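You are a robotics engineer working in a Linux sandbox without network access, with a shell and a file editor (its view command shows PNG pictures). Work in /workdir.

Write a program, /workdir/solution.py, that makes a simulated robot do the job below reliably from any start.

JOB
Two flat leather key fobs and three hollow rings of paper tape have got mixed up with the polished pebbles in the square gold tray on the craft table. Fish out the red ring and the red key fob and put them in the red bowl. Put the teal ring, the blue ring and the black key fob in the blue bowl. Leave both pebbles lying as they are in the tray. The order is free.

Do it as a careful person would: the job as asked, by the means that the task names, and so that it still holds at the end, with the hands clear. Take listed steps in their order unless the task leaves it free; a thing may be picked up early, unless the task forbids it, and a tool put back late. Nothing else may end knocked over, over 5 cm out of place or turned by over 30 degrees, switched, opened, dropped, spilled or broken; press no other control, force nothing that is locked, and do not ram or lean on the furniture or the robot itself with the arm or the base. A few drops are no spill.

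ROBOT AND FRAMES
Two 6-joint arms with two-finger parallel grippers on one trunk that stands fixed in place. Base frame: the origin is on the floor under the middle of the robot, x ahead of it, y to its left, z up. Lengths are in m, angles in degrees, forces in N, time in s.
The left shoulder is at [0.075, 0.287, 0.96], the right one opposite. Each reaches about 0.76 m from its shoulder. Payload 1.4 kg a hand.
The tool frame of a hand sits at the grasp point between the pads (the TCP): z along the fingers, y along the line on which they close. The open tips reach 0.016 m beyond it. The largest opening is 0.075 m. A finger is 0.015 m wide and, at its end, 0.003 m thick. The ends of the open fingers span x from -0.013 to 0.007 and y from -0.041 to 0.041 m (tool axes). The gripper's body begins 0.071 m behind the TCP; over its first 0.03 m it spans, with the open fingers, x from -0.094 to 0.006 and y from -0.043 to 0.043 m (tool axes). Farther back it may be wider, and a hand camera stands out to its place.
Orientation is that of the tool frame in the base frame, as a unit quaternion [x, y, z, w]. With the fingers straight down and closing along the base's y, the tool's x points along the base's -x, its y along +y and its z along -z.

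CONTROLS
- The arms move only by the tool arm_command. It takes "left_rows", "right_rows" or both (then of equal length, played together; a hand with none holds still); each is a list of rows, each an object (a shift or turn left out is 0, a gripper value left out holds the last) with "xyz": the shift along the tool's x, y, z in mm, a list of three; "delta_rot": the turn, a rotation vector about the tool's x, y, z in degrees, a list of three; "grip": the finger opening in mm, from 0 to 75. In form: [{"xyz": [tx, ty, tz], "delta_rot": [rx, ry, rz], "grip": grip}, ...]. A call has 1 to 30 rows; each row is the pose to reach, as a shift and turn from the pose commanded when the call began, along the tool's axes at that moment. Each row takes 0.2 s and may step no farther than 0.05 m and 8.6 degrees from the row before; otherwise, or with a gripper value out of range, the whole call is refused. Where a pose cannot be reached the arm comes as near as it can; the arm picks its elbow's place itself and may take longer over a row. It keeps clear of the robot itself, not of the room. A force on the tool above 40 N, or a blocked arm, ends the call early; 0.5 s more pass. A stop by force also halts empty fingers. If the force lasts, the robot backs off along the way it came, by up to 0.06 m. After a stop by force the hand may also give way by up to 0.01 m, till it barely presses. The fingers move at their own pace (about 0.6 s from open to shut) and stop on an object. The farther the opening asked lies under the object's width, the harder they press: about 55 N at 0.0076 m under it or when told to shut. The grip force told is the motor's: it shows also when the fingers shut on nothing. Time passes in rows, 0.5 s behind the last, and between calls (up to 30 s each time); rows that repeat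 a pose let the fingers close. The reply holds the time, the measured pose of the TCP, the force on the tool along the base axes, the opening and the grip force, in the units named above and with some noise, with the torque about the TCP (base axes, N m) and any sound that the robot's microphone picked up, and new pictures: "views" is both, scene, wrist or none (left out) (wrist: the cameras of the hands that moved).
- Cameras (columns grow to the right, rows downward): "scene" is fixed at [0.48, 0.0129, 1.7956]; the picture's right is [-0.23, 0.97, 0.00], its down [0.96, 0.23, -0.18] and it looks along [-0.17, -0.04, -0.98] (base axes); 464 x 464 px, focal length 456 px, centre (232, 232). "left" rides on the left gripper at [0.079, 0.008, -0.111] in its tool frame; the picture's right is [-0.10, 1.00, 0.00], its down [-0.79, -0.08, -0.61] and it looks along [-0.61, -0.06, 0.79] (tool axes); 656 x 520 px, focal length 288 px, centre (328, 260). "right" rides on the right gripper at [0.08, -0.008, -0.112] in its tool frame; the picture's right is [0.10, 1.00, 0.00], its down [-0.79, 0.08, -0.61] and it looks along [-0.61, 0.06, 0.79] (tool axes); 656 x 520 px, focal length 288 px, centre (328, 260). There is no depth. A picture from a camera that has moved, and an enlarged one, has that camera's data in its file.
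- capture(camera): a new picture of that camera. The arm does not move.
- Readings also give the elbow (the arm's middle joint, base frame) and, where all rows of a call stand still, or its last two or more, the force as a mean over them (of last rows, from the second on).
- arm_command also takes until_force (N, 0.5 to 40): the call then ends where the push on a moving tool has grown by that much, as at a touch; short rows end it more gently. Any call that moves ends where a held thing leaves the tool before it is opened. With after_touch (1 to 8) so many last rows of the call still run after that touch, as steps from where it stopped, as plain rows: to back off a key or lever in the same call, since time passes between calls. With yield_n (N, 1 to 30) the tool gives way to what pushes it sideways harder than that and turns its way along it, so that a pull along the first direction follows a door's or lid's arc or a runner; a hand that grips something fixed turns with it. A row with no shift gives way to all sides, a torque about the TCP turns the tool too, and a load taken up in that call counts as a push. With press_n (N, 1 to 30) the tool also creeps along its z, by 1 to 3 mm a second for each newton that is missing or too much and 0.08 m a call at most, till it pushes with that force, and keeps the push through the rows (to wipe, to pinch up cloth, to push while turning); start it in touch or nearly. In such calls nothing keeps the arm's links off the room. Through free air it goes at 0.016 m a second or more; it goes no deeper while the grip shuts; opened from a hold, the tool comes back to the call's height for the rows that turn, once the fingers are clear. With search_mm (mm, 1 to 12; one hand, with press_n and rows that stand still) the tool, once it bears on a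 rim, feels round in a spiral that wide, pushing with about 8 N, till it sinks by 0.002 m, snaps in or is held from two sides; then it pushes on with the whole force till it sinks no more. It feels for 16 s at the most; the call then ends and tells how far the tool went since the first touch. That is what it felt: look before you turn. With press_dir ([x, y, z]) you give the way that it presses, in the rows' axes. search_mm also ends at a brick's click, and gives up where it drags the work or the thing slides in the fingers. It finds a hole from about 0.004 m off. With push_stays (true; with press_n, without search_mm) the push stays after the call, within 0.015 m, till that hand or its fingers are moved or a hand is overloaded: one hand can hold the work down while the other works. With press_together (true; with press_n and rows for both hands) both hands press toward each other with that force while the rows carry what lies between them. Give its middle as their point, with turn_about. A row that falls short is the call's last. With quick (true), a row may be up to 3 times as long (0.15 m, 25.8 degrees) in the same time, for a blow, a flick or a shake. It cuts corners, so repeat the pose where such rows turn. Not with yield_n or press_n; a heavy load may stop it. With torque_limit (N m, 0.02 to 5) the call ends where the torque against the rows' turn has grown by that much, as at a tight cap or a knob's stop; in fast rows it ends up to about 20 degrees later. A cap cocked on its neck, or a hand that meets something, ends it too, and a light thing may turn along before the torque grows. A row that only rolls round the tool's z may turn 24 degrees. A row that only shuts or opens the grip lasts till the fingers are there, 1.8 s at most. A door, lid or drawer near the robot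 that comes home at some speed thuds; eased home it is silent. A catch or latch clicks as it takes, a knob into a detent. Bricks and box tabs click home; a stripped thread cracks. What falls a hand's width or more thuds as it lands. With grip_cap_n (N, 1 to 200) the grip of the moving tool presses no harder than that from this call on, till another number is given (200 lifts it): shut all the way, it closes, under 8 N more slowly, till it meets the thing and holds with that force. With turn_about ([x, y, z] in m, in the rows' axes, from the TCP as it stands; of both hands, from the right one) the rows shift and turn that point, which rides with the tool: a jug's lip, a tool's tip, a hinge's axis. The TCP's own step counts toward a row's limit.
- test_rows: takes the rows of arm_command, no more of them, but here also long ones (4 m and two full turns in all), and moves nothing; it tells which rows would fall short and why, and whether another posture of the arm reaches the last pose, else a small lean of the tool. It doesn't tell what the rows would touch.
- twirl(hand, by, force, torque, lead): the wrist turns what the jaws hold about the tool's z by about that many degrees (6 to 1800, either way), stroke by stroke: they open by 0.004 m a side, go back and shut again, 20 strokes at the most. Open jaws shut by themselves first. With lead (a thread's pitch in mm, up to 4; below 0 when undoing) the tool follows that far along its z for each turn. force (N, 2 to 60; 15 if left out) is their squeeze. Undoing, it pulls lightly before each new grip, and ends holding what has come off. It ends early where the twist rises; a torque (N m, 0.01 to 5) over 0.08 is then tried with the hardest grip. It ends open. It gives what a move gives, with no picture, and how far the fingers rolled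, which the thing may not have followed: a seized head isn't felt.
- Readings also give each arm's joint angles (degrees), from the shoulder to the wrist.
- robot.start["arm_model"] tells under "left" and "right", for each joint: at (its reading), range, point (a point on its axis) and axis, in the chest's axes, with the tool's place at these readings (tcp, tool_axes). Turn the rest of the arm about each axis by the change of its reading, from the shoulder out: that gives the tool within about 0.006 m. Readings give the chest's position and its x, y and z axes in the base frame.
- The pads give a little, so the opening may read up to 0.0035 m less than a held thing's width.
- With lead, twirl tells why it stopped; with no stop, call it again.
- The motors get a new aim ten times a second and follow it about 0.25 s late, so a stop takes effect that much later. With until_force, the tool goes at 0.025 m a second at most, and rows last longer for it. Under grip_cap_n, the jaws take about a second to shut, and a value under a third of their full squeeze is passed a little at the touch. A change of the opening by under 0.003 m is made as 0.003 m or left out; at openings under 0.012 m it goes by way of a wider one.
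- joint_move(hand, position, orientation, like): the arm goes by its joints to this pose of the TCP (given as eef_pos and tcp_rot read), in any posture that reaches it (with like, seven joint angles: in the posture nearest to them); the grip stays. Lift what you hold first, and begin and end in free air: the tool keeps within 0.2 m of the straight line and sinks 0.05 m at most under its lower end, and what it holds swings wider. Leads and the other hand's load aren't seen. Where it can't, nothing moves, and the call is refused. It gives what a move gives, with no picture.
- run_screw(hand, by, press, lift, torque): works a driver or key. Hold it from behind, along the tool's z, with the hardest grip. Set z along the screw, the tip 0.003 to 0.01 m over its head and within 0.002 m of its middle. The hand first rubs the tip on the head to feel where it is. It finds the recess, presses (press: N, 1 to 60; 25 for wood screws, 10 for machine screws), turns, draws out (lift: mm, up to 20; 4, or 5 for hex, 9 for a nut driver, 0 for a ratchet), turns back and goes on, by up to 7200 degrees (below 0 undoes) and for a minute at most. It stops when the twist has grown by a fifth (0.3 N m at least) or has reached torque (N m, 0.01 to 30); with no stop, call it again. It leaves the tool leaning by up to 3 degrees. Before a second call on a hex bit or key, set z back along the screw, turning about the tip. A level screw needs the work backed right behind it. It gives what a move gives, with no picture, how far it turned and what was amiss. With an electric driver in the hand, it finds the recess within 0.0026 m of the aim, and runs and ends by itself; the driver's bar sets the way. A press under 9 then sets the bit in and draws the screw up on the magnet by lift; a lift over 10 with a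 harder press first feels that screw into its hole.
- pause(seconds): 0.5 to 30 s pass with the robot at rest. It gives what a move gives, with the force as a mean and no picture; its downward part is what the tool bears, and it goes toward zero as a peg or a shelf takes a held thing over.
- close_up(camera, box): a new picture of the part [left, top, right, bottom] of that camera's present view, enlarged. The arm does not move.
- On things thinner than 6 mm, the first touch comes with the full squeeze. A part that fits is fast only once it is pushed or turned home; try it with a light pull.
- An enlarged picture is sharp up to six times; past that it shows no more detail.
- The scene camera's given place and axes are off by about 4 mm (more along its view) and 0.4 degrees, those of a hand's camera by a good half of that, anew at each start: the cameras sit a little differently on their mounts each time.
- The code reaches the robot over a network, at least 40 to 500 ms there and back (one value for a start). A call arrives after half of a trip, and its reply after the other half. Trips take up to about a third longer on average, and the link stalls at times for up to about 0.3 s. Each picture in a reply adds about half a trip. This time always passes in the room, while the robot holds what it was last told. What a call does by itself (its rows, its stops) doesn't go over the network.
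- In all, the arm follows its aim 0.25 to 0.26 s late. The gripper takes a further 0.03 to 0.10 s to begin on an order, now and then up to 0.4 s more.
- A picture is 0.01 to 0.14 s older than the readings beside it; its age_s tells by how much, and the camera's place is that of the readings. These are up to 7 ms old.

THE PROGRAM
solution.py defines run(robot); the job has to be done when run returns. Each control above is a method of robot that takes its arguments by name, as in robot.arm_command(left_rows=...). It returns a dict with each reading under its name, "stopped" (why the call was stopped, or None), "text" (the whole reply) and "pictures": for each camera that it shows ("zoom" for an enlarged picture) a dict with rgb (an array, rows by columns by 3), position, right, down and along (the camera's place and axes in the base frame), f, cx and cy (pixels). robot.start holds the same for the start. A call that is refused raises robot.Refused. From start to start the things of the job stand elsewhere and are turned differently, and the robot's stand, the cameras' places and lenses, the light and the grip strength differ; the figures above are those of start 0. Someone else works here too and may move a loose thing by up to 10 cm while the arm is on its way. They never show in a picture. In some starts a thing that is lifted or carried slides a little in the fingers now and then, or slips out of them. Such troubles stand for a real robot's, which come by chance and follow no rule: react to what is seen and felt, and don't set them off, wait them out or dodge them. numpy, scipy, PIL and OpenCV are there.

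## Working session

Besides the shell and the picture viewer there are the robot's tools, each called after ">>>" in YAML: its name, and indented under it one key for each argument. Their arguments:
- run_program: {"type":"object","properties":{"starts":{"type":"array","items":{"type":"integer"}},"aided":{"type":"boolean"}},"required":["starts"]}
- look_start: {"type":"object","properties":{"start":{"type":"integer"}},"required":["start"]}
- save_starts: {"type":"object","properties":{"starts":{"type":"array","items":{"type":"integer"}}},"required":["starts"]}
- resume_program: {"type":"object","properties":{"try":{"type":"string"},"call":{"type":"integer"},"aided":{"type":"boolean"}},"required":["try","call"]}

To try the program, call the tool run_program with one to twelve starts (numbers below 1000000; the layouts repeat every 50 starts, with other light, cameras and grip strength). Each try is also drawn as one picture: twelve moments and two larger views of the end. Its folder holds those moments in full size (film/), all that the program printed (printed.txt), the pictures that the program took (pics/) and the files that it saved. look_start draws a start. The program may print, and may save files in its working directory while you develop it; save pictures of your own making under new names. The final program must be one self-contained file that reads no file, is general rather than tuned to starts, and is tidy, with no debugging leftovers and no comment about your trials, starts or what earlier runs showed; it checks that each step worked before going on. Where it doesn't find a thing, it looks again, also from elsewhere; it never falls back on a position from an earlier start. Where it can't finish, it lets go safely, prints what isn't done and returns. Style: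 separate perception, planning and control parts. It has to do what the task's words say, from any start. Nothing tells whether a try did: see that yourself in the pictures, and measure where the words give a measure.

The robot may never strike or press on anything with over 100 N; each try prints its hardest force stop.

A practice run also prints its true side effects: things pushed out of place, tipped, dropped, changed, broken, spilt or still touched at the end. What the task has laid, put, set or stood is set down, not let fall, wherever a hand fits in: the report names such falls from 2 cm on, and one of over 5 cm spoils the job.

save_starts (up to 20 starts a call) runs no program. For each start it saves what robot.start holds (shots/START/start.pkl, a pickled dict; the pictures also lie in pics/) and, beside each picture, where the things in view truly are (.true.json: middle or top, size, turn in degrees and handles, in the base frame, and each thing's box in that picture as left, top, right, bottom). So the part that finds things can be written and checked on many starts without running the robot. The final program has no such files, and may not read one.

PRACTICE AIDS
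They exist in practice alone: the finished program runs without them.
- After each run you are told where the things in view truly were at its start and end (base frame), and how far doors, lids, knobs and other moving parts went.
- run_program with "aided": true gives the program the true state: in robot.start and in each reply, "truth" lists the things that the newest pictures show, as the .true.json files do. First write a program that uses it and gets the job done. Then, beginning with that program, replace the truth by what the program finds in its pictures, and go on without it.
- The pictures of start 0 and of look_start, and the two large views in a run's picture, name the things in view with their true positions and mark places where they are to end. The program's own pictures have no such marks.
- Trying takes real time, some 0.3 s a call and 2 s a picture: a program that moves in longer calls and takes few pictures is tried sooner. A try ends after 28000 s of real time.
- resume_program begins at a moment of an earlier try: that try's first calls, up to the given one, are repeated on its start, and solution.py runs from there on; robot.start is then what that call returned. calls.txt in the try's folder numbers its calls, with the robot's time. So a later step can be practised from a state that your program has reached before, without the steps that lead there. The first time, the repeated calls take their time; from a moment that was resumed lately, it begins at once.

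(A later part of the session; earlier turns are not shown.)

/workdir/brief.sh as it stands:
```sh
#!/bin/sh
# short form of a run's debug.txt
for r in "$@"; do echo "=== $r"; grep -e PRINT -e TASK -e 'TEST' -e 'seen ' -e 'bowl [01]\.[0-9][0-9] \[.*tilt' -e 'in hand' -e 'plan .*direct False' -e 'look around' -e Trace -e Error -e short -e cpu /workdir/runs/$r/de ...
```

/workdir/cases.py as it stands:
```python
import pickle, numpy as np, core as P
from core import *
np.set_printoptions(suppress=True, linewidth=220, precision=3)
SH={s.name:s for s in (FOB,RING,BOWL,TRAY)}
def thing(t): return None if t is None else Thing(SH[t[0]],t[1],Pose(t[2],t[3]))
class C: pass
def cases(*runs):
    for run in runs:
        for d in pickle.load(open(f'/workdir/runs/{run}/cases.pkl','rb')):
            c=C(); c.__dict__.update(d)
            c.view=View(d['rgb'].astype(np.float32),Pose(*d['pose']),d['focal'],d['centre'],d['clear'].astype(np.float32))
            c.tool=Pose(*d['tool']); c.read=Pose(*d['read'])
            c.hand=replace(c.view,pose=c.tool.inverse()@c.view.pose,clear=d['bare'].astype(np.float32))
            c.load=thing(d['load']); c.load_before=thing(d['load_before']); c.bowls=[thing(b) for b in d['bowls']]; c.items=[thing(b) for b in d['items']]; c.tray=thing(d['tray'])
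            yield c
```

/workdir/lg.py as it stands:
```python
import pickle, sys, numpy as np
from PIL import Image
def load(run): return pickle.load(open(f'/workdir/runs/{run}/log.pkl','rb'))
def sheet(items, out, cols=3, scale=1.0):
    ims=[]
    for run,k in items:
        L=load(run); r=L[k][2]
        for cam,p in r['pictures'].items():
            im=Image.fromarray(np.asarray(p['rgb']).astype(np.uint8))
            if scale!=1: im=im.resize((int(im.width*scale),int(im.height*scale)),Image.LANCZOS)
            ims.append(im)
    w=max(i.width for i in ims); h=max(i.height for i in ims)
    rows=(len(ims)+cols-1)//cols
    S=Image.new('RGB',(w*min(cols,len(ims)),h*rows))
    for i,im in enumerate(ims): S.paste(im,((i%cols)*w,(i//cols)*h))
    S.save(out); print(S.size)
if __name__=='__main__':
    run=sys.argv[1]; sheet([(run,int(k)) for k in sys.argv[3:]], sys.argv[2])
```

```bash
cd /workdir && ./brief.sh 019_start53 019_start55 019_start67 | cut -c1-330; for r in 53 67; do echo == $r; grep -n "TEST DROP\|TASK\|key fob [01]\.\|released\|short:\|PRINT" runs/019_start$r/debug.txt | cut -c1-130 | head -48; done
```

```text
=== 019_start53

TASK red key fob 1 | s1.00 s1.00 <TEST DROP red key fob [ 0.438 -0.21   0.885]> <PRINT Setback: test drop>
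TASK red key fob 1 | s1.00 s0.95 <    short: stopped in row 7 (right hand): the held thing left the tool; the commanded pose is now the measured> <PRINT Setback: stopped in row 7 (right hand): the held thing left the tool; the commanded pose is now the meas>
TASK red key fob 1 | s0.97 s1.00 <    short: stopped in row 7 (right hand): the held thing left the tool; the commanded pose is now the measured> <PRINT Setback: stopped in row 7 (right hand): the held thing left the tool; the commanded pose is now the meas>
TASK red ring 1 | s0.99 s0.99 <TEST DROP red ring [ 0.455 -0.209  0.889]> <PRINT Setback: test drop>
TASK red ring 1 | s0.90 s0.97 <PRINT Setback: the fingers are held up above the red ring>
TASK red ring 1 | s0.92 s0.92 h0.56 b1.00 h0.98 b0.85
TASK black key fob 1 | s1.00 s1.00 <TEST DROP black key fob [0.449 0.274 0.882]> <PRINT Setback: test drop>
TASK black key fob 1 | <PRINT Setback: there is no way to take the black key fob>
TASK black key fob 1 | <PRINT Setback: there is no way to take the black key fob>
TASK teal ring 1 | s0.97 s0.99 <TEST DROP teal ring [0.5   0.211 0.894]> <PRINT Setback: test drop>
TASK teal ring 2 | s0.97 s0.97 <    short: stopped in row 6 (left hand): the held thing left the tool; the commanded pose is now the measured > <PRINT Setback: stopped in row 6 (left hand): the held thing left the tool; the commanded pose is now the measu>
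TASK black key fob 2 | s1.00 s1.00 h0.98 b1.00 h0.98 b1.00
TASK teal ring 3 | s1.00 s1.00 h0.95 b1.00 h0.98 b1.00
TASK blue ring 1 | s0.99 s0.99 <TEST DROP blue ring [0.422 0.292 0.895]> <PRINT Setback: test drop>
TASK blue ring 1 | s0.90 s0.96 h0.88 b1.00 h0.93 b0.95 <PRINT The red key fob is in the red bowl, but it slipped in and could not be set down anew.> <cpu 102.547129298>
=== 019_start55

TASK red key fob 1 | s1.00 s1.00 <TEST DROP red key fob [ 0.461 -0.173  0.897]> <PRINT Setback: test drop>
TASK red key fob 2 | <PRINT Setback: there is no way to take the red key fob>
TASK red key fob 3 | <PRINT Setback: there is no way to take the red key fob>
TASK red ring 1 | s0.99 s0.99 <TEST DROP red ring [ 0.487 -0.156  0.889]> <PRINT Setback: test drop>
TASK red ring 2 | s0.54 b0.45 <PRINT Setback: the red ring is not where it was>
TASK red ring 3 | <PRINT Setback: there is no way to take the red ring>
TASK black key fob 1 | s1.00 s1.00 <TEST DROP black key fob [0.433 0.275 0.892]> <PRINT Setback: test drop>
TASK black key fob 1 | s1.00 s0.98 h1.00 b1.00 h1.00 b0.96
TASK teal ring 1 | s0.97 s0.99 <TEST DROP teal ring [0.47  0.064 0.894]> <PRINT Setback: test drop>
TASK teal ring 2 | s0.99 s0.99 h0.88 b1.00 h0.89 b0.98
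TASK blue ring 1 | s0.99 s0.99 <TEST DROP blue ring [0.412 0.136 0.893]> <PRINT Setback: test drop>
TASK blue ring 2 | s0.97 s0.97 h0.91 b0.98 h0.96 b0.98
TASK red key fob 4 | <PRINT Setback: there is no way to take the red key fob>
TASK red key fob 5 | <PRINT Setback: there is no way to take the red key fob>
TASK red key fob 6 | <PRINT Setback: there is no way to take the red key fob>
TASK red ring 4 | s0.52 b0.51 <PRINT Setback: the red ring is not where it was>
TASK red ring 5 | s0.52 b0.50 <PRINT Setback: the red ring is not where it was>
TASK red ring 6 | <PRINT Setback: there is no way to take the red ring>
TASK red key fob 7 | <PRINT Setback: there is no way to take the red key fob>
TASK red key fob 8 | <PRINT Setback: there is no way to take the red key fob>
TASK red key fob 9 | <PRINT Setback: there is no way to take the red key fob>
TASK red ring 7 | s0.64 b0.47 <PRINT Setback: there is no way to take the red ring>
TASK red ring 8 | s0.47 b0.62 <PRINT Setback: something is in the hand's way>
TASK red ring 9 | s0.62 b0.59 s0.50 b0.79 <PRINT Setback: something is in the hand's way> <PRINT Not done: the red key fob was not seen in the red bowl.> <PRINT Not done: the red ring was not seen in the red bowl.> <cpu 126.381739675>
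=== 019_start67

TASK red key fob 1 | s1.00 s1.00 <TEST DROP red key fob [ 0.495 -0.23   0.883]> <PRINT Setback: test drop>
TASK red key fob 1 | s1.00 s0.97 h1.00 b0.96 h0.98 b0.94
TASK red ring 1 | s0.99 s0.99 <TEST DROP red ring [ 0.518 -0.16   0.89 ]> <PRINT Setback: test drop>
TASK red ring 2 | s0.87 s0.93 h0.95 b1.00 h0.98 b1.00
TASK black key fob 1 | s1.00 s0.00 <PRINT Setback: the black key fob is not where it was>
TASK black key fob 2 | s1.00 s1.00 <TEST DROP black key fob [0.43  0.204 0.892]> <PRINT Setback: test drop>
TASK black key fob 2 | s1.00 s0.95 h0.98 b0.98 h1.00 b1.00
TASK teal ring 1 | s0.99 s0.99 <TEST DROP teal ring [0.507 0.135 0.887]> <PRINT Setback: test drop>
TASK teal ring 2 | s0.82 s0.71 <PRINT Setback: the teal ring is not where it was>
TASK teal ring 3 | s0.78 s0.73 <PRINT Setback: the teal ring is not where it was>
TASK blue ring 1 | s0.99 s0.99 <TEST DROP blue ring [0.457 0.205 0.89 ]> <PRINT Setback: test drop>
TASK blue ring 1 | s0.99 s1.00 h0.86 b1.00 h0.91 b1.00
TASK teal ring 4 | s0.78 s0.71 <PRINT Setback: the teal ring is not where it was>
TASK teal ring 5 | s0.76 s0.73 h0.84 b0.98 h0.80 b1.00 <PRINT Done: all five things were set down and seen in their bowls.> <cpu 113.62826846200001>
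== 53
13:  red key fob 1.00 [ 0.4547 -0.0708  0.8058] tilt 0
14:  black key fob 1.00 [0.4544 0.0597 0.8058] tilt 0
16:TASK red key fob 1
43:TEST DROP red key fob [ 0.438 -0.21   0.885]
44:PRINT Setback: test drop
57:  red key fob 1.00 [ 0.4293 -0.2233  0.8068] tilt 0
58:  black key fob 1.00 [0.4544 0.0598 0.8058] tilt 0
60:TASK red key fob 1
85:    short: stopped in row 7 (right hand): the held thing left the tool; the commanded pose is now the measured one
86:PRINT Setback: stopped in row 7 (right hand): the held thing left the tool; the commanded pose is now the measured one
98:  red key fob 1.00 [ 0.4287 -0.2285  0.8068] tilt 0
99:  black key fob 1.00 [0.4544 0.0598 0.8058] tilt 0
101:TASK red key fob 1
125:    short: stopped in row 7 (right hand): the held thing left the tool; the commanded pose is now the measured one
126:PRINT Setback: stopped in row 7 (right hand): the held thing left the tool; the commanded pose is now the measured one
139:  red key fob 1.00 [ 0.4246 -0.2286  0.8068] tilt 0
140:  black key fob 1.00 [0.4544 0.0597 0.8058] tilt 0
142:TASK red ring 1
171:TEST DROP red ring [ 0.455 -0.209  0.889]
172:PRINT Setback: test drop
184:  red key fob 1.00 [ 0.4245 -0.2286  0.8068] tilt 0
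185:  black key fob 1.00 [0.4544 0.0598 0.8058] tilt 0
187:TASK red ring 1
206:PRINT Setback: the fingers are held up above the red ring
219:  red key fob 0.96 [ 0.4246 -0.2285  0.8068] tilt 0
220:  black key fob 1.00 [0.4544 0.0598 0.8058] tilt 0
222:TASK red ring 1
266:    released at [ 0.4327 -0.2374  0.826 ] bottom 0.8101 gap 0.0405
280:  red key fob 1.00 [ 0.4228 -0.2253  0.8068] tilt 0
281:  black key fob 1.00 [0.4544 0.0597 0.8058] tilt 0
283:TASK black key fob 1
314:TEST DROP black key fob [0.449 0.274 0.882]
315:PRINT Setback: test drop
328:  red key fob 1.00 [ 0.4228 -0.2253  0.8068] tilt 0
330:  black key fob 0.97 [0.4528 0.2806 0.8068] tilt 0
332:TASK black key fob 1
333:PRINT Setback: there is no way to take the black key fob
344:  red key fob 1.00 [ 0.4228 -0.2253  0.8068] tilt 0
346:  black key fob 1.00 [0.4527 0.2806 0.8068] tilt 0
348:TASK black key fob 1
349:PRINT Setback: there is no way to take the black key fob
360:  red key fob 1.00 [ 0.4228 -0.2253  0.8068] tilt 0
362:  black key fob 0.97 [0.4527 0.2806 0.8068] tilt 0
364:TASK teal ring 1
390:TEST DROP teal ring [0.5   0.211 0.894]
391:PRINT Setback: test drop
404:  red key fob 1.00 [ 0.4228 -0.2253  0.8068] tilt 0
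406:  black key fob 0.97 [0.4528 0.2806 0.8068] tilt 0
== 67
13:  red key fob 1.00 [ 0.454  -0.0611  0.8058] tilt 0
14:  black key fob 1.00 [0.4535 0.069  0.8058] tilt 0
16:TASK red key fob 1
46:TEST DROP red key fob [ 0.495 -0.23   0.883]
47:PRINT Setback: test drop
60:  red key fob 0.91 [ 0.4928 -0.22    0.8068] tilt 0
61:  black key fob 1.00 [0.4535 0.0689 0.8058] tilt 0
63:TASK red key fob 1
115:    released at [ 0.4977 -0.2372  0.8068] bottom 0.8049 gap 0.0395
130:  red key fob 1.00 [ 0.497  -0.2375  0.8068] tilt 0
131:  black key fob 1.00 [0.4535 0.0689 0.8058] tilt 0
133:TASK red ring 1
158:TEST DROP red ring [ 0.518 -0.16   0.89 ]
159:PRINT Setback: test drop
172:  red key fob 1.00 [ 0.497  -0.2375  0.8068] tilt 0
173:  black key fob 1.00 [0.4535 0.0689 0.8058] tilt 0
175:TASK red ring 2
218:    released at [ 0.4984 -0.2372  0.8248] bottom 0.8070 gap 0.0405
233:  red key fob 0.00 
234:  black key fob 1.00 [0.4535 0.0689 0.8058] tilt 0
236:TASK black key fob 1
249:PRINT Setback: the black key fob is not where it was
263:  red key fob 0.00 
264:  black key fob 1.00 [0.398  0.1023 0.8058] tilt 0
266:TASK black key fob 2
293:TEST DROP black key fob [0.43  0.204 0.892]
294:PRINT Setback: test drop
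306:  red key fob 0.00 
307:  black key fob 1.00 [0.4552 0.2353 0.8068] tilt 0
309:TASK black key fob 2
354:    released at [0.4407 0.2345 0.807 ] bottom 0.8050 gap 0.0393
369:  red key fob 0.00 
370:  black key fob 1.00 [0.4383 0.2336 0.8068] tilt 0
372:TASK teal ring 1
398:TEST DROP teal ring [0.507 0.135 0.887]
399:PRINT Setback: test drop
412:  red key fob 0.00 
413:  black key fob 1.00 [0.4383 0.2336 0.8068] tilt 0
415:TASK teal ring 2
428:PRINT Setback: the teal ring is not where it was
442:  red key fob 0.00 
443:  black key fob 1.00 [0.4383 0.2336 0.8068] tilt 0
445:TASK teal ring 3
458:PRINT Setback: the teal ring is not where it was
472:  red key fob 0.62 [ 0.4921 -0.2318  0.8068] tilt 0
473:  black key fob 1.00 [0.4383 0.2336 0.8068] tilt 0
475:TASK blue ring 1
502:TEST DROP blue ring [0.457 0.205 0.89 ]
```

View /workdir/runs/019_start55/film.png

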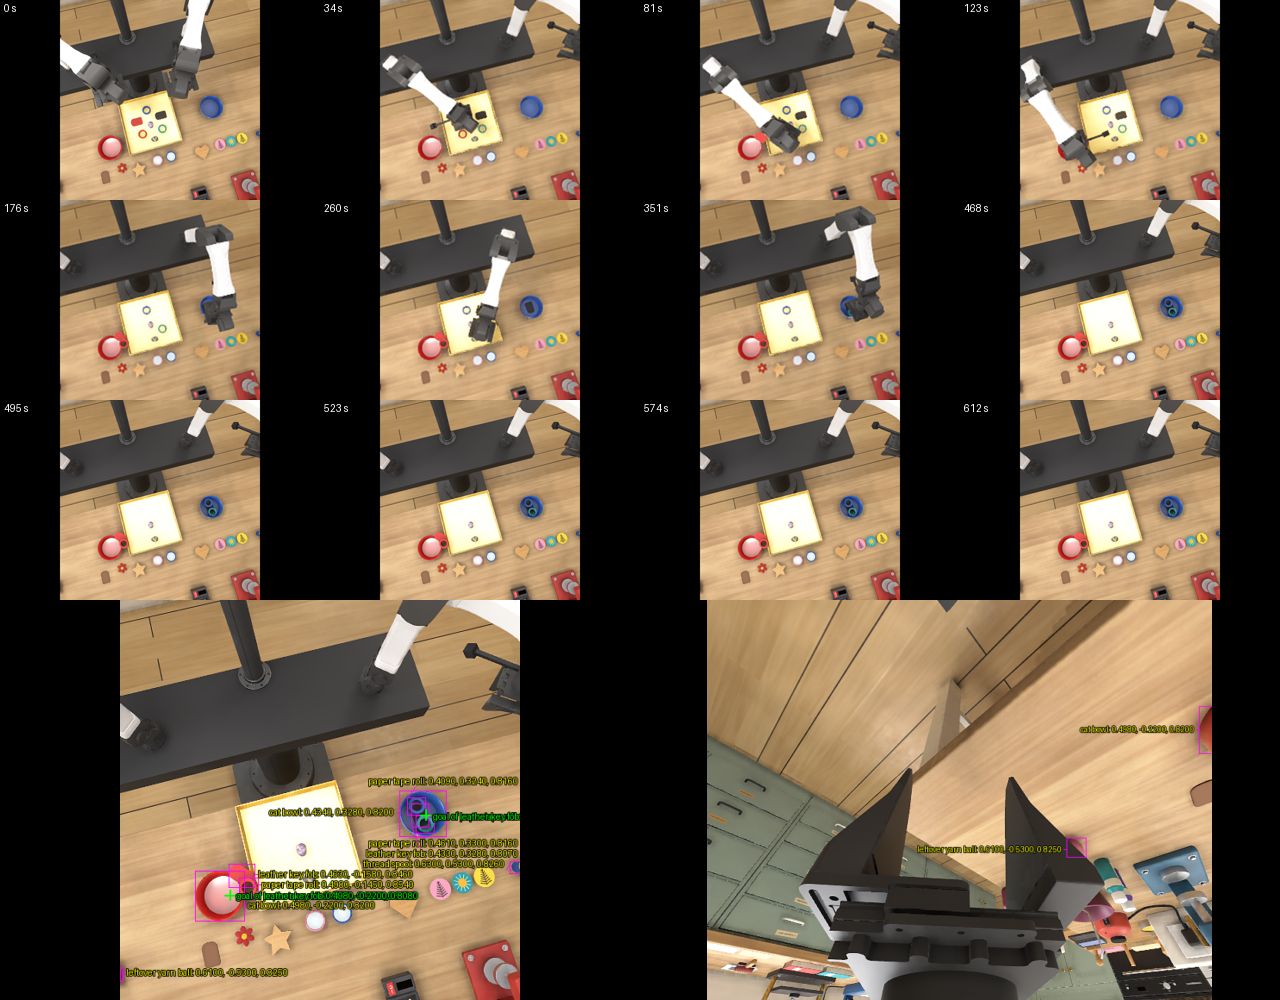

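```bash
cd /workdir && sed -n '60,126p' runs/019_start53/debug.txt | grep -v "miss\|log" | cut -c1-170; sed -n '318,336p' runs/019_start53/debug.txt| cut -c1-170; echo; sed -n '398,430p' runs/019_start67/debug.txt | cut -c1-170;  grep -n "red key fob [01]\|red ring [01]\|log.*zoom\|TASK" runs/019_start55/debug.txt | sed -n '8,45p'
```

```text
TASK red key fob 1
    plan right direct True lean 18 closing [-0.36  0.93] width 0.040 gap 0.050 cost 6.1 of 6.1
    seen 1.00 [ 4.1 -7.4 -1.1] tilt 3
    support [1.   0.93] sight [1. 1.] tilt 3 moved [ 1.4  0.5 -0.3]
    error [ -2.1 -10.   -1.5] [-0.2  2.5 -3.7] mount 1.00
    plan right direct True lean 18 closing [-0.36  0.93] width 0.040 gap 0.050 cost 6.3 of 6.3
    seen 0.95 [ 0.7 -1.8  0.1] tilt 3
    support [0.95 0.94] sight [1.  0.8] tilt 3 moved [ 0.6  0.1 -0.3]
    error [-2.2 -8.  -2.1] [-0.5  2.4 -3.5] mount 1.00
      down [ -0.9  -2.2 -24.2] [-0.   0.3 -0.6] lag -3.9 of 11.4 F [-0.5, 0.9, 0.4]
      down [ -0.2   1.  -14.4] [0.5 0.3 0. ] lag -4.1 of 11.4 F [-0.7, 0.2, 2.3]
      down [ 0.9  1.4 -5.8] [ 0.4 -0.2  0. ] lag -3.9 of 11.4 F [0.3, 0.8, 2.3]
      down [-0.7  0.  -3.8] [ 0.   0.1 -0.1] lag -3.9 of 11.4 F [-0.7, 1.1, 2.6]
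      down [-0.6  0.3  0.5] [-0.1 -0.1  0. ] lag -6.4 of 11.4 F [1.0, 0.7, 3.1]
      down [-0.5 -0.1  0.7] [-0.1  0.1 -0.1] lag -8.7 of 11.4 F [0.6, 0.3, 6.1]
      down [-0.6  0.2  0.8] [-0.1  0.1 -0.1] lag -10.9 of 11.4 F [0.2, 0.0, 7.8]
    gap 0.0394 force 8.3 at [-2.3 -0.4  0.6]
    release cost 0.0 lean 19 closing [-0.17  0.98] seat [  0.    0.  -35.5]
      rise 67.0 lag -11.1
    short: stopped in row 7 (right hand): the held thing left the tool; the commanded pose is now the measured one
PRINT Setback: stopped in row 7 (right hand): the held thing left the tool; the commanded pose is now the measured one
      rise 0.1 lag 0.1
  gold tray 1.00 [ 0.4747 -0.0056  0.845 ] first 0.95
  red bowl 0.98 [ 0.4301 -0.2375  0.8405] first 1.00
  blue bowl 1.00 [0.4345 0.3208 0.8405] first 1.00
  red ring 0.87 [ 0.5249 -0.0555  0.812 ] tilt 0
  teal ring 0.89 [0.5246 0.0499 0.812 ] tilt 0
  blue ring 1.00 [ 0.4091 -0.0056  0.812 ] tilt 0
  red key fob 1.00 [ 0.4287 -0.2285  0.8068] tilt 0
  black key fob 1.00 [0.4544 0.0598 0.8058] tilt 0
  pebbles [array([ 0.565, -0.003]), array([ 0.49 , -0.003])]
TASK red key fob 1
    plan right direct True lean 18 closing [-0.39  0.92] width 0.040 gap 0.050 cost 3.5 of 3.5
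    seen 0.97 [ 2.  2. -2.] tilt 2
    support [1.   0.95] sight [1. 1.] tilt 3 moved [ 1.4  1.  -0.6]
    error [-2.2 -9.5 -1.5] [-0.   2.4 -3.6] mount 1.00
    plan right direct True lean 18 closing [-0.38  0.92] width 0.040 gap 0.050 cost 3.8 of 3.8
    seen 1.00 [0.6 0.7 0.2] tilt 3
    support [1.  0.9] sight [1.  0.8] tilt 3 moved [ 0.9 -0.2 -0.4]
    error [ -1.9 -10.   -2.3] [-0.5  2.3 -3.8] mount 1.00
      down [ -0.4  -0.3 -23.8] [ 0.6  0.7 -0. ] lag -3.1 of 11.4 F [1.0, 0.5, 1.0]
      down [  1.5   1.3 -16. ] [0.5 0.  0.1] lag -5.3 of 11.4 F [0.5, 0.3, 1.4]
      down [-0.7  0.  -4.9] [0.1 0.1 0. ] lag -4.2 of 11.4 F [-0.7, -0.3, 1.2]
      down [-1.2 -0.6  0.5] [-0.   0.2 -0. ] lag -6.0 of 11.4 F [-0.5, -0.4, 2.9]
      down [-1.2 -0.4  0.7] [-0.   0.1  0.1] lag -8.3 of 11.4 F [1.0, 1.2, 5.1]
      down [-1.3 -0.2  0.9] [-0.   0.1  0.1] lag -10.4 of 11.4 F [-0.3, 0.6, 5.9]
    gap 0.0394 force 8.3 at [-2.7 -0.8  0.7]
    release cost 0.0 lean 19 closing [-0.17  0.98] seat [  0.    0.  -35.5]
      rise 67.1 lag -10.6
    short: stopped in row 7 (right hand): the held thing left the tool; the commanded pose is now the measured one
PRINT Setback: stopped in row 7 (right hand): the held thing left the tool; the commanded pose is now the measured one
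      [log 168 ['scene'] ]
      [log 169 ['zoom'] ]
  gold tray 1.00 [ 0.4748 -0.0056  0.845 ] first 0.98
      [log 170 ['zoom'] ]
  red bowl 0.98 [ 0.4301 -0.2371  0.8405] first 1.00
      [log 171 ['zoom'] ]
  blue bowl 0.83 [0.4345 0.3208 0.8405] first 0.83
  red ring 0.98 [ 0.4313 -0.2364  0.813 ] tilt 0
  teal ring 0.88 [0.5247 0.0499 0.812 ] tilt 0
  blue ring 1.00 [ 0.4092 -0.0056  0.812 ] tilt 0
  red key fob 1.00 [ 0.4228 -0.2253  0.8068] tilt 0
      [log 172 ['zoom'] ]
  black key fob 0.97 [0.4528 0.2806 0.8068] tilt 0
  pebbles [array([ 0.566, -0.004]), array([ 0.49 , -0.002])]
TASK black key fob 1
PRINT Setback: there is no way to take the black key fob
      [log 173 ['scene'] ]
      [log 174 ['zoom'] ]
  gold tray 0.98 [ 0.4748 -0.0056  0.845 ] first 0.97

TEST DROP teal ring [0.507 0.135 0.887]
PRINT Setback: test drop
      rise -0.8 lag 5.7
      [log 218 ['scene'] ]
      [log 219 ['zoom'] ]
  gold tray 1.00 [0.4742 0.0041 0.845 ] first 1.00
      [log 220 ['zoom'] ]
  red bowl 0.97 [ 0.4977 -0.2372  0.8405] first 1.00
      [log 221 ['zoom'] ]
  blue bowl 1.00 [0.439  0.2339 0.8405] first 0.95
  red ring 0.96 [ 0.4989 -0.2341  0.813 ] tilt 0
      [log 222 ['zoom'] ]
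  teal ring 0.95 [0.5047 0.123  0.8258] tilt 90
  blue ring 0.96 [0.4089 0.0042 0.812 ] tilt 0
  red key fob 0.00 
  black key fob 1.00 [0.4383 0.2336 0.8068] tilt 0
  pebbles [array([0.487, 0.007]), array([0.565, 0.009])]
TASK teal ring 2
    plan left direct True lean 3 closing [1. 0.] width 0.044 gap 0.062 cost 7.9 of 16.7
      [log 224 ['left'] ]
    seen 0.82 [-3.1  5.   0.8] tilt 87
    support [0.75 0.55] sight [0.3 0.2] tilt 88 moved [-1.   2.  -0.1]
    error [-0.3  2.9 -2.1] [ 0.5 -0.  -2.4] mount 1.00
    plan left direct True lean -0 closing [1. 0.] width 0.044 gap 0.062 cost 10.5 of 19.2
      miss [ -1.7   4.  -20.7] [ 3.4  0.5 -0.5] lag [ 1.3  0.3 -3.2]
      miss [-1.8  1.2  0.8] [0.3 0.2 0.1] lag [-0.5  1.4 -2.4]
      miss [ -1.8   1.2 -10.6] [0.3 0.2 0.1] lag [-0.5  1.4 -2.4]
      miss [ 0.4 -0.3  2.2] [-0.4 -0.7  0.1] lag [-0.1  1.1 -0.2]
      [log 227 ['left'] ]
    seen 0.71 [-0.1 -0.2  0.9] tilt 87
PRINT Setback: the teal ring is not where it was
      rise 31.0 lag -0.2
      rise -9.0 lag -3.0
52:      [log 32 ['zoom'] ]
54:      [log 33 ['zoom'] ]
56:  red ring 1.00 [ 0.4695 -0.0653  0.812 ] tilt 0
59:  red key fob 0.96 [ 0.4536 -0.1809  0.8018] tilt 0
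62:TASK red key fob 2
65:      [log 35 ['zoom'] ]
67:      [log 36 ['zoom'] ]
69:      [log 37 ['zoom'] ]
71:  red ring 1.00 [ 0.4695 -0.0653  0.812 ] tilt 0
74:  red key fob 0.96 [ 0.4536 -0.1809  0.8018] tilt 0
77:TASK red key fob 3
80:      [log 39 ['zoom'] ]
82:      [log 40 ['zoom'] ]
84:      [log 41 ['zoom'] ]
86:  red ring 1.00 [ 0.4695 -0.0653  0.812 ] tilt 0
89:  red key fob 0.96 [ 0.4536 -0.1809  0.8018] tilt 0
92:TASK red ring 1
123:      [log 63 ['zoom'] ]
125:      [log 64 ['zoom'] ]
127:      [log 65 ['zoom'] ]
129:  red ring 0.90 [ 0.4899 -0.1696  0.808 ] tilt 0
132:  red key fob 0.88 [ 0.4527 -0.1815  0.8018] tilt 0
135:TASK red ring 2
143:      [log 70 ['zoom'] ]
145:      [log 71 ['zoom'] ]
147:      [log 72 ['zoom'] ]
149:  red ring 0.91 [ 0.4899 -0.1696  0.808 ] tilt 0
152:  red key fob 0.91 [ 0.4527 -0.1815  0.8018] tilt 0
155:TASK red ring 3
158:      [log 74 ['zoom'] ]
160:      [log 75 ['zoom'] ]
162:      [log 76 ['zoom'] ]
164:  red ring 0.91 [ 0.4899 -0.1697  0.808 ] tilt 0
167:  red key fob 0.91 [ 0.4527 -0.1815  0.8018] tilt 0
170:TASK black key fob 1
201:      [log 98 ['zoom'] ]
203:      [log 99 ['zoom'] ]
205:      [log 100 ['zoom'] ]
```

```bash
cd /workdir && cat svy.py; cat t16.py; python3 lg.py 019_start53 /tmp/a.png 171 172; python3 - <<'E'
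from lg import *
sheet([('019_start53',171),('019_start53',172),('019_start55',70),('019_start55',71),('019_start55',72),('019_start67',222)],'/tmp/a.png')
E
grep -n "^14[7-9]\|^15[01]" runs/017_start65/calls.txt | cut -c1-150; printf 'def run(robot):\n    robot.pause(seconds=2)\n' > solution.py
```

```text
# replays a logged run with the code that made it, and collects the hand-camera cases and the surveys
import sys, pickle, importlib.util, numpy as np
from lg import load
def surveys(run):
    """[(index, overview picture, [zoom pictures with boxes])]"""
    L=load(run); out=[]
    for k,(n,kw,r) in enumerate(L):
        if n=='capture': out.append((k,r,[],L[0][2]))
        elif n=='close_up': out[-1][2].append((kw['box'],r))
    return out
class Cam:
    """serves a logged survey: a logged close-up if one is near enough, else a blown-up overview"""
    def __init__(s,sv): s.sv=sv; s.start=sv[3]
    def capture(s,camera): return s.sv[1]
    def close_up(s,camera,box):
        for b,r in s.sv[2]:
            if np.abs(np.array(b)-box).max()<=4: return r
        import cv2
        p=dict(s.sv[1]['pictures']['scene']); l,t,r,b=box; z=464/max(r-l,b-t)
        p['rgb']=cv2.resize(np.asarray(p['rgb'])[t:b,l:r],None,fx=z,fy=z,interpolation=cv2.INTER_CUBIC); p['f']*=z; p['cx']=(p['cx']-l)*z; p['cy']=(p['cy']-t)*z
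        return {'pictures':{'zoom':p}}
# re-run logged surveys: t16.py out.png run:k,k
from cases import *; from viz import *; import svy, sys, time
ims=[]
W=[(FOB,'red'),(RING,'red'),(FOB,'black'),(RING,'teal'),(RING,'blue')]
for spec in sys.argv[2:]:
    run,ks=spec.split(':')[:2]; ks=[int(k) for k in ks.split(',')]; cov=spec.split(':')[2].split(',') if spec.count(':')>1 else []
    for sv in svy.surveys(run):
        if sv[0] not in ks: continue
        print('==',run,sv[0]); t=time.process_time(); sc=Surveyor(svy.Cam(sv)).survey(W,cov,Scene()); print('cpu',round(time.process_time()-t,1))
        for n,it in sc.items.items():
            if it.tilt>DEG or sc.bowl_at(it.pose.p):
                v=sc.views[n]; m=v.project(it.pose.p); h=0.05*v.scale(it.pose.p)
                ims.append(overlay(P,v,[it],box=(m[0]-h,m[1]-h,m[0]+h,m[1]+h)).resize((320,320)))
if ims: tile(ims,sys.argv[1],5)
(928, 464)
(1392, 928)
147:147 222.2 s arm_command
148:148 223.1 s arm_command
149:149 228.1 s arm_command
150:150 229.4 s arm_command
151:151 230.4 s arm_command
```

View /tmp/a.png

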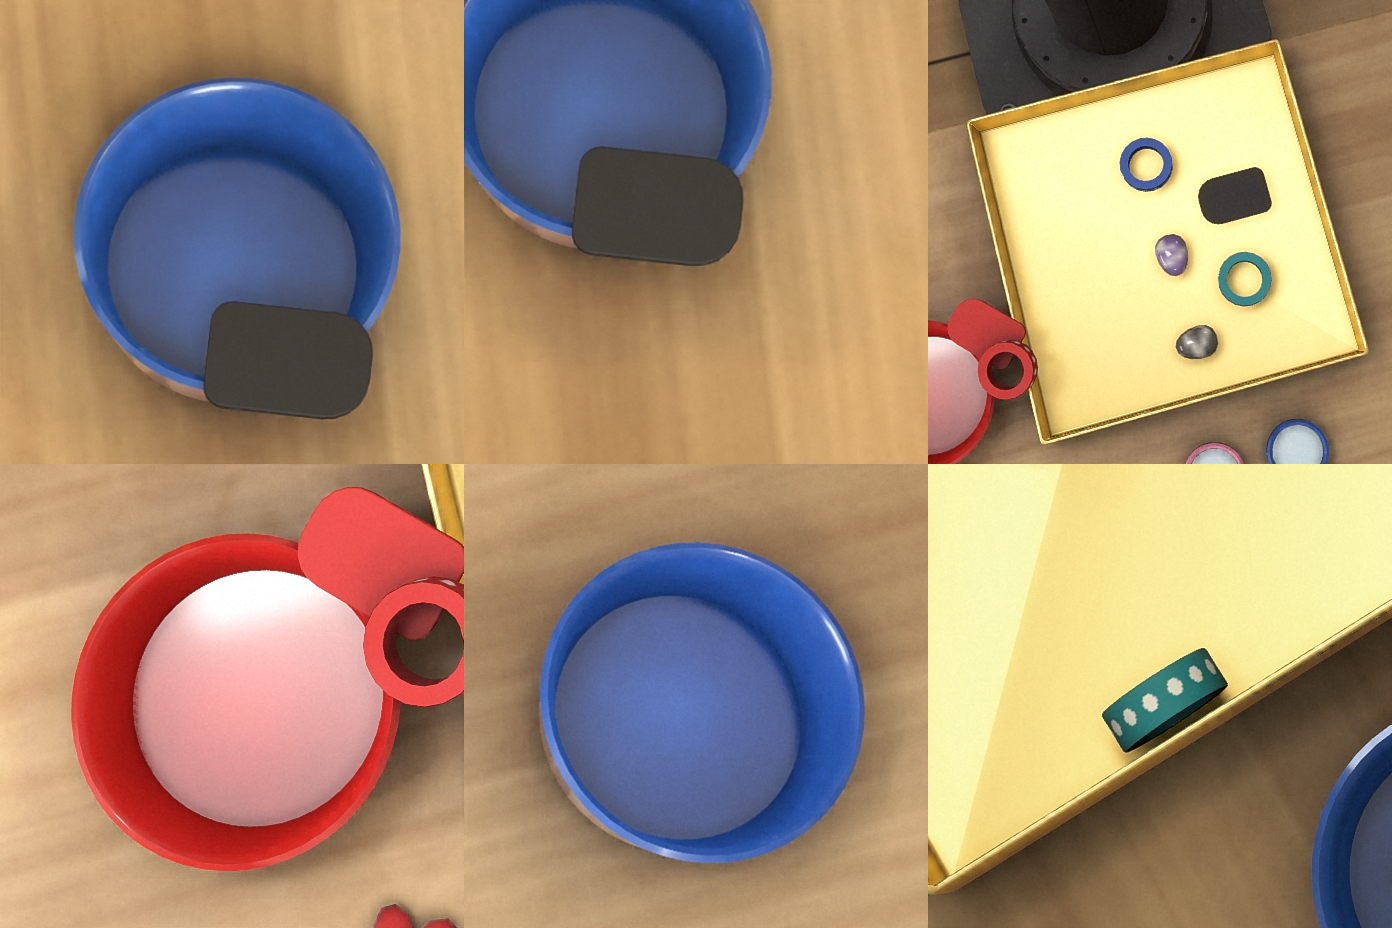

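```bash
cd /workdir && ls && cat build.sh && wc -l src/*.py && cat src/a_head.py
```

```text
base_x.py
brief.sh
build.sh
cases.py
colstat.py
core.py
dev.py
ed.py
errs.pkl
errs.py
fingerfit.py
jtrace.py
kin.py
lg.py
old
perc.py
pics
replay.py
resume.py
runs
shape1.py
shape2.py
shots
solution.py
src
src_017
start0
svy.py
t1.py
t10.py
t11.py
t12.py
t13.py
t14.py
t15.py
t16.py
t17.py
t18.py
t19.py
t2.py
t20.py
t21.py
t22.py
t23.py
t24.py
t25.py
t26.py
t27.py
t28.py
t3.py
t30.py
t31.py
t32.py
t4.py
t5.py
t6.py
t7.py
t8.py
t9.py
trace.py
view
viz.py
#!/bin/sh
# ./build.sh [final | drop seed]
cd /workdir
cat src/a_head.py src/b_perception.py src/c_planning.py src/d_control.py > /tmp/all.py
{ cat /tmp/all.py; printf '\n\ndebug = print\n'; } > core.py
if [ "$1" = final ]; then grep -v 'debug(' /tmp/all.py > solution.py
else { cat /tmp/all.py; sed "s/__DROPS__/${1:-0}/" src/z_debug.py; } > solution.py; fi
python3 -c "import core, solution"
  229 src/a_head.py
  580 src/b_perception.py
  295 src/c_planning.py
  523 src/d_control.py
   62 src/z_debug.py
 1689 total
"""Sort the tape rings and key fobs out of the gold tray into the red and the blue bowl.

The scene camera surveys the table while the arms are out of its way. Close to a thing, the hand's
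camera fits the known outlines to its picture, which tells where the hand truly is. Each thing is
taken, carried low and set down; the next survey checks the result. Lengths are in metres, angles in
radians.
"""
from dataclasses import dataclass, field, replace
from itertools import product

import cv2
import numpy as np
from scipy import ndimage
from scipy.spatial.transform import Rotation

UP = np.array([0.0, 0.0, 1.0])
DEG = np.pi / 180


# ======================================================================================
# Geometry, and the shapes of the things and of the hand
# ======================================================================================

def turn(vector):
    """Rotation matrix (or matrices) of a rotation vector."""
    return Rotation.from_rotvec(vector).as_matrix()


def turn_between(start, end):
    """Rotation vector, in base axes, that takes one orientation to another."""
    return Rotation.from_matrix(end @ np.swapaxes(start, -1, -2)).as_rotvec()


def angle_between(start, end):
    return np.arccos(np.clip((np.trace(start.T @ end) - 1) / 2, -1, 1))


def unit(vector):
    return vector / np.maximum(np.linalg.norm(vector, axis=-1, keepdims=True), 1e-12)


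def heading(angle):
    return np.array([np.cos(angle), np.sin(angle), 0.0])


def apart(a, b):
    """Level distance between two points."""
    return float(np.linalg.norm(a[:2] - b[:2]))


@dataclass(frozen=True, eq=False)
class Pose:
    p: np.ndarray
    R: np.ndarray

    def __matmul__(self, other):
        return Pose(self.place(other.p), self.R @ other.R)

    def place(self, points):
        return np.asarray(points) @ self.R.T + self.p

    def inverse(self):
        return Pose(-self.p @ self.R, self.R.T)

    def shifted(self, shift):
        return Pose(self.p + shift, self.R)

    def nudged(self, step, pivot=None):
        """Shifted by step[:3] and turned by step[3:] about the pivot, all in base axes."""
        pivot = self.p if pivot is None else pivot
        R = turn(step[3:])
        return Pose(pivot + step[:3] + R @ (self.p - pivot), R @ self.R)

    def step_to(self, other):
        return np.r_[other.p - self.p, turn_between(self.R, other.R)]


def rounded_box(half_x, half_y, radii):
    """Anticlockwise outline of a rectangle with the given corner radii."""
    arcs = []
    for k, (sign, radius) in enumerate(zip(((1, 1), (-1, 1), (-1, -1), (1, -1)), radii)):
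        angles = (k + (np.arange(12) + 0.5) / 12) * np.pi / 2
        centre = np.array(sign) * (np.array([half_x, half_y]) - radius)
        arcs.append(centre + radius * np.c_[np.cos(angles), np.sin(angles)])
    return np.vstack(arcs)


def circle(radius):
    return rounded_box(radius, radius, [radius] * 4)


def at_height(outline, *heights):
    return np.vstack([np.c_[outline, np.full(len(outline), z)] for z in heights])


def convex_outline(points):
    """Anticlockwise outline of the points as seen from above."""
    return cv2.convexHull(np.ascontiguousarray(points[:, :2], np.float32))[:, 0].astype(float)


@dataclass(frozen=True, eq=False)
class Shape:
    """A thing's form in its own frame."""
    name: str
    corners: np.ndarray  # their convex hull is its outline; of a bowl or tray, the rim
    core: np.ndarray     # points at which its colour shows from any side
    symmetry: float      # turn about its z after which it looks nearly the same; 0 for round things
    wall: tuple = ()     # of a hollow thing: its inner and outer half width, its bottom and its top
    flare: float = 0.0   # how much its wall leans outward

    def half_width(self, points):
        """Distance of points from its axis, taken square for a square thing."""
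        return np.linalg.norm(points[..., :2], np.inf if self.symmetry else 2, axis=-1)


TABLE_Z = 0.80
WORK_AREA = np.array([0.48, 0.0, TABLE_Z])

FOB_THICKNESS = 0.0035
FOB_OUTLINE = rounded_box(0.030, 0.020, (0.008, 0.016, 0.016, 0.008))
FOB = Shape("key fob", at_height(FOB_OUTLINE, FOB_THICKNESS / 2, -FOB_THICKNESS / 2),
            at_height(np.vstack([0.8 * FOB_OUTLINE, 0.4 * FOB_OUTLINE[::2]]), 0.0), np.pi)

RING_RADIUS, RING_BORE, RING_HEIGHT = 0.0218, 0.0148, 0.016
RING = Shape("ring", at_height(circle(RING_RADIUS), RING_HEIGHT / 2, -RING_HEIGHT / 2),
             at_height(circle((RING_RADIUS + RING_BORE) / 2)[::2], 0.006, -0.006), 0.0,
             (RING_BORE, RING_RADIUS, -RING_HEIGHT / 2, RING_HEIGHT / 2))

BOWL_RADIUS = 0.0599
BOWL_FLOOR_Z, BOWL_RIM_Z = TABLE_Z + 0.005, TABLE_Z + 0.0405
BOWL = Shape("bowl", at_height(circle(BOWL_RADIUS), 0.0), at_height(circle(0.9 * BOWL_RADIUS), 0.0), 0.0,
             (BOWL_RADIUS - 0.003, BOWL_RADIUS, TABLE_Z - BOWL_RIM_Z, 0.0), 0.25)

TRAY_HALF = 0.135
TRAY_FLOOR_Z, TRAY_RIM_Z = TABLE_Z + 0.004, TABLE_Z + 0.045
TRAY_OUTLINE = rounded_box(TRAY_HALF, TRAY_HALF, [0.003] * 4)
TRAY = Shape("tray", at_height(TRAY_OUTLINE, 0.0), at_height(rounded_box(0.115, 0.115, [0.05] * 4), 0.0), np.pi / 2,
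             (TRAY_HALF - 0.004, TRAY_HALF, TABLE_Z - TRAY_RIM_Z, 0.0))

PEBBLE_HEIGHT = 0.019


@dataclass(frozen=True, eq=False)
class Thing:
    shape: Shape
    colour: str
    pose: Pose

    @classmethod
    def lying(cls, shape, colour, point, level):
        """Level, over the point, with its lowest corner at this height."""
        return cls(shape, colour, Pose(np.r_[point[:2], level - shape.corners[:, 2].min()], np.eye(3)))

    @property
    def name(self):
        return f"{self.colour} {self.shape.name}"

    @property
    def corners(self):
        return self.pose.place(self.shape.corners)

    @property
    def bottom(self):
        return self.corners[:, 2].min()

    @property
    def tilt(self):
        return np.arccos(min(abs(self.pose.R[2, 2]), 1.0))

    def at(self, pose):
        return replace(self, pose=pose)

    def shifted(self, shift):
        return self.at(self.pose.shifted(shift))

    def turned(self, R):
        """In another orientation, resting at the same height."""
        thing = self.at(Pose(self.pose.p, R))
        return thing.shifted((self.bottom - thing.bottom) * UP)

    def levelled(self):
        return self.at(Pose(self.pose.p, turn(np.arctan2(self.pose.R[1, 0], self.pose.R[0, 0]) * UP)))

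    def hides(self, points, eye):
        """Which of the points its wall hides from the eye, or nearly so."""
        inner, outer, bottom, top = self.shape.wall
        own = self.pose.inverse()
        points, rays = own.place(points)[..., None, :], (own.place(eye) - own.place(points))[..., None, :]
        shares = np.clip((np.linspace(bottom, top, 5) - points[..., 2]) / (rays[..., 2] + 1e-9), 0, 1)
        widths = self.shape.half_width(points + shares[..., None] * rays)
        return (np.ptp(shares, axis=-1) > 0) & (widths.min(-1) < outer + 0.002) & (widths.max(-1) > inner - 0.002)


def in_sight(thing, points, eye, screens):
    """Which of these points of the thing are not hidden from the eye by any other of the screens."""
    hidden = np.zeros(np.broadcast(points, eye).shape[:-1], bool)
    for screen in screens:
        if screen.name != thing.name:
            hidden |= screen.hides(points, eye)
    return ~hidden


def room_in(vessel, points):
    """Distance of points from the inner wall of a bowl or the tray; negative in the wall and beyond it."""
    local = vessel.pose.inverse().place(points)
    above = local[..., 2]
    inward = vessel.shape.wall[0] + vessel.shape.flare * np.minimum(above, 0) - vessel.shape.half_width(local)
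    return np.where(above > 0, np.hypot(np.maximum(inward, 0), above), inward)


# A finger in tool axes, level by level from its end: z, least x, greatest x, thickness.
FINGER_LEVELS = np.array([
    (0.016, -0.005, 0.007, 0.003), (0.006, -0.014, 0.007, 0.0045), (-0.004, -0.023, 0.007, 0.0062),
    (-0.014, -0.032, 0.007, 0.009), (-0.024, -0.042, 0.008, 0.012), (-0.035, -0.055, 0.008, 0.017),
    (-0.045, -0.075, 0.010, 0.024), (-0.056, -0.094, 0.010, 0.031)])
FINGER_POINTS = np.array([(x, y, z) for z, back, front, thickness in FINGER_LEVELS
                          for x in np.linspace(back, front, 4) for y in (0.0, thickness)])
# The end of a finger as the hand's camera sees it; y counts from the pad.
FINGER_SILHOUETTE = np.array([(5.7, 6.2, -4.6), (5.9, 2.45, 15.3), (4.95, 0.1, 15.4), (-4.8, 0.0, 15.0),
                              (-18.7, 0.0, 0.1)]) / 1000
TIP_CORNER = np.array([0.0065, 0.0, 0.016])
CAMERA_CENTRE = np.array([0.085, 0.0, -0.118])
CAMERA_RADIUS = 0.026
FULL_GAP = 0.075


def finger_points(gap, side):
    """Points on the finger at +y (side 1) or -y (side -1), in tool axes, eight for each level."""
    return (FINGER_POINTS + (0, gap / 2, 0)) * (1, side, 1)
```

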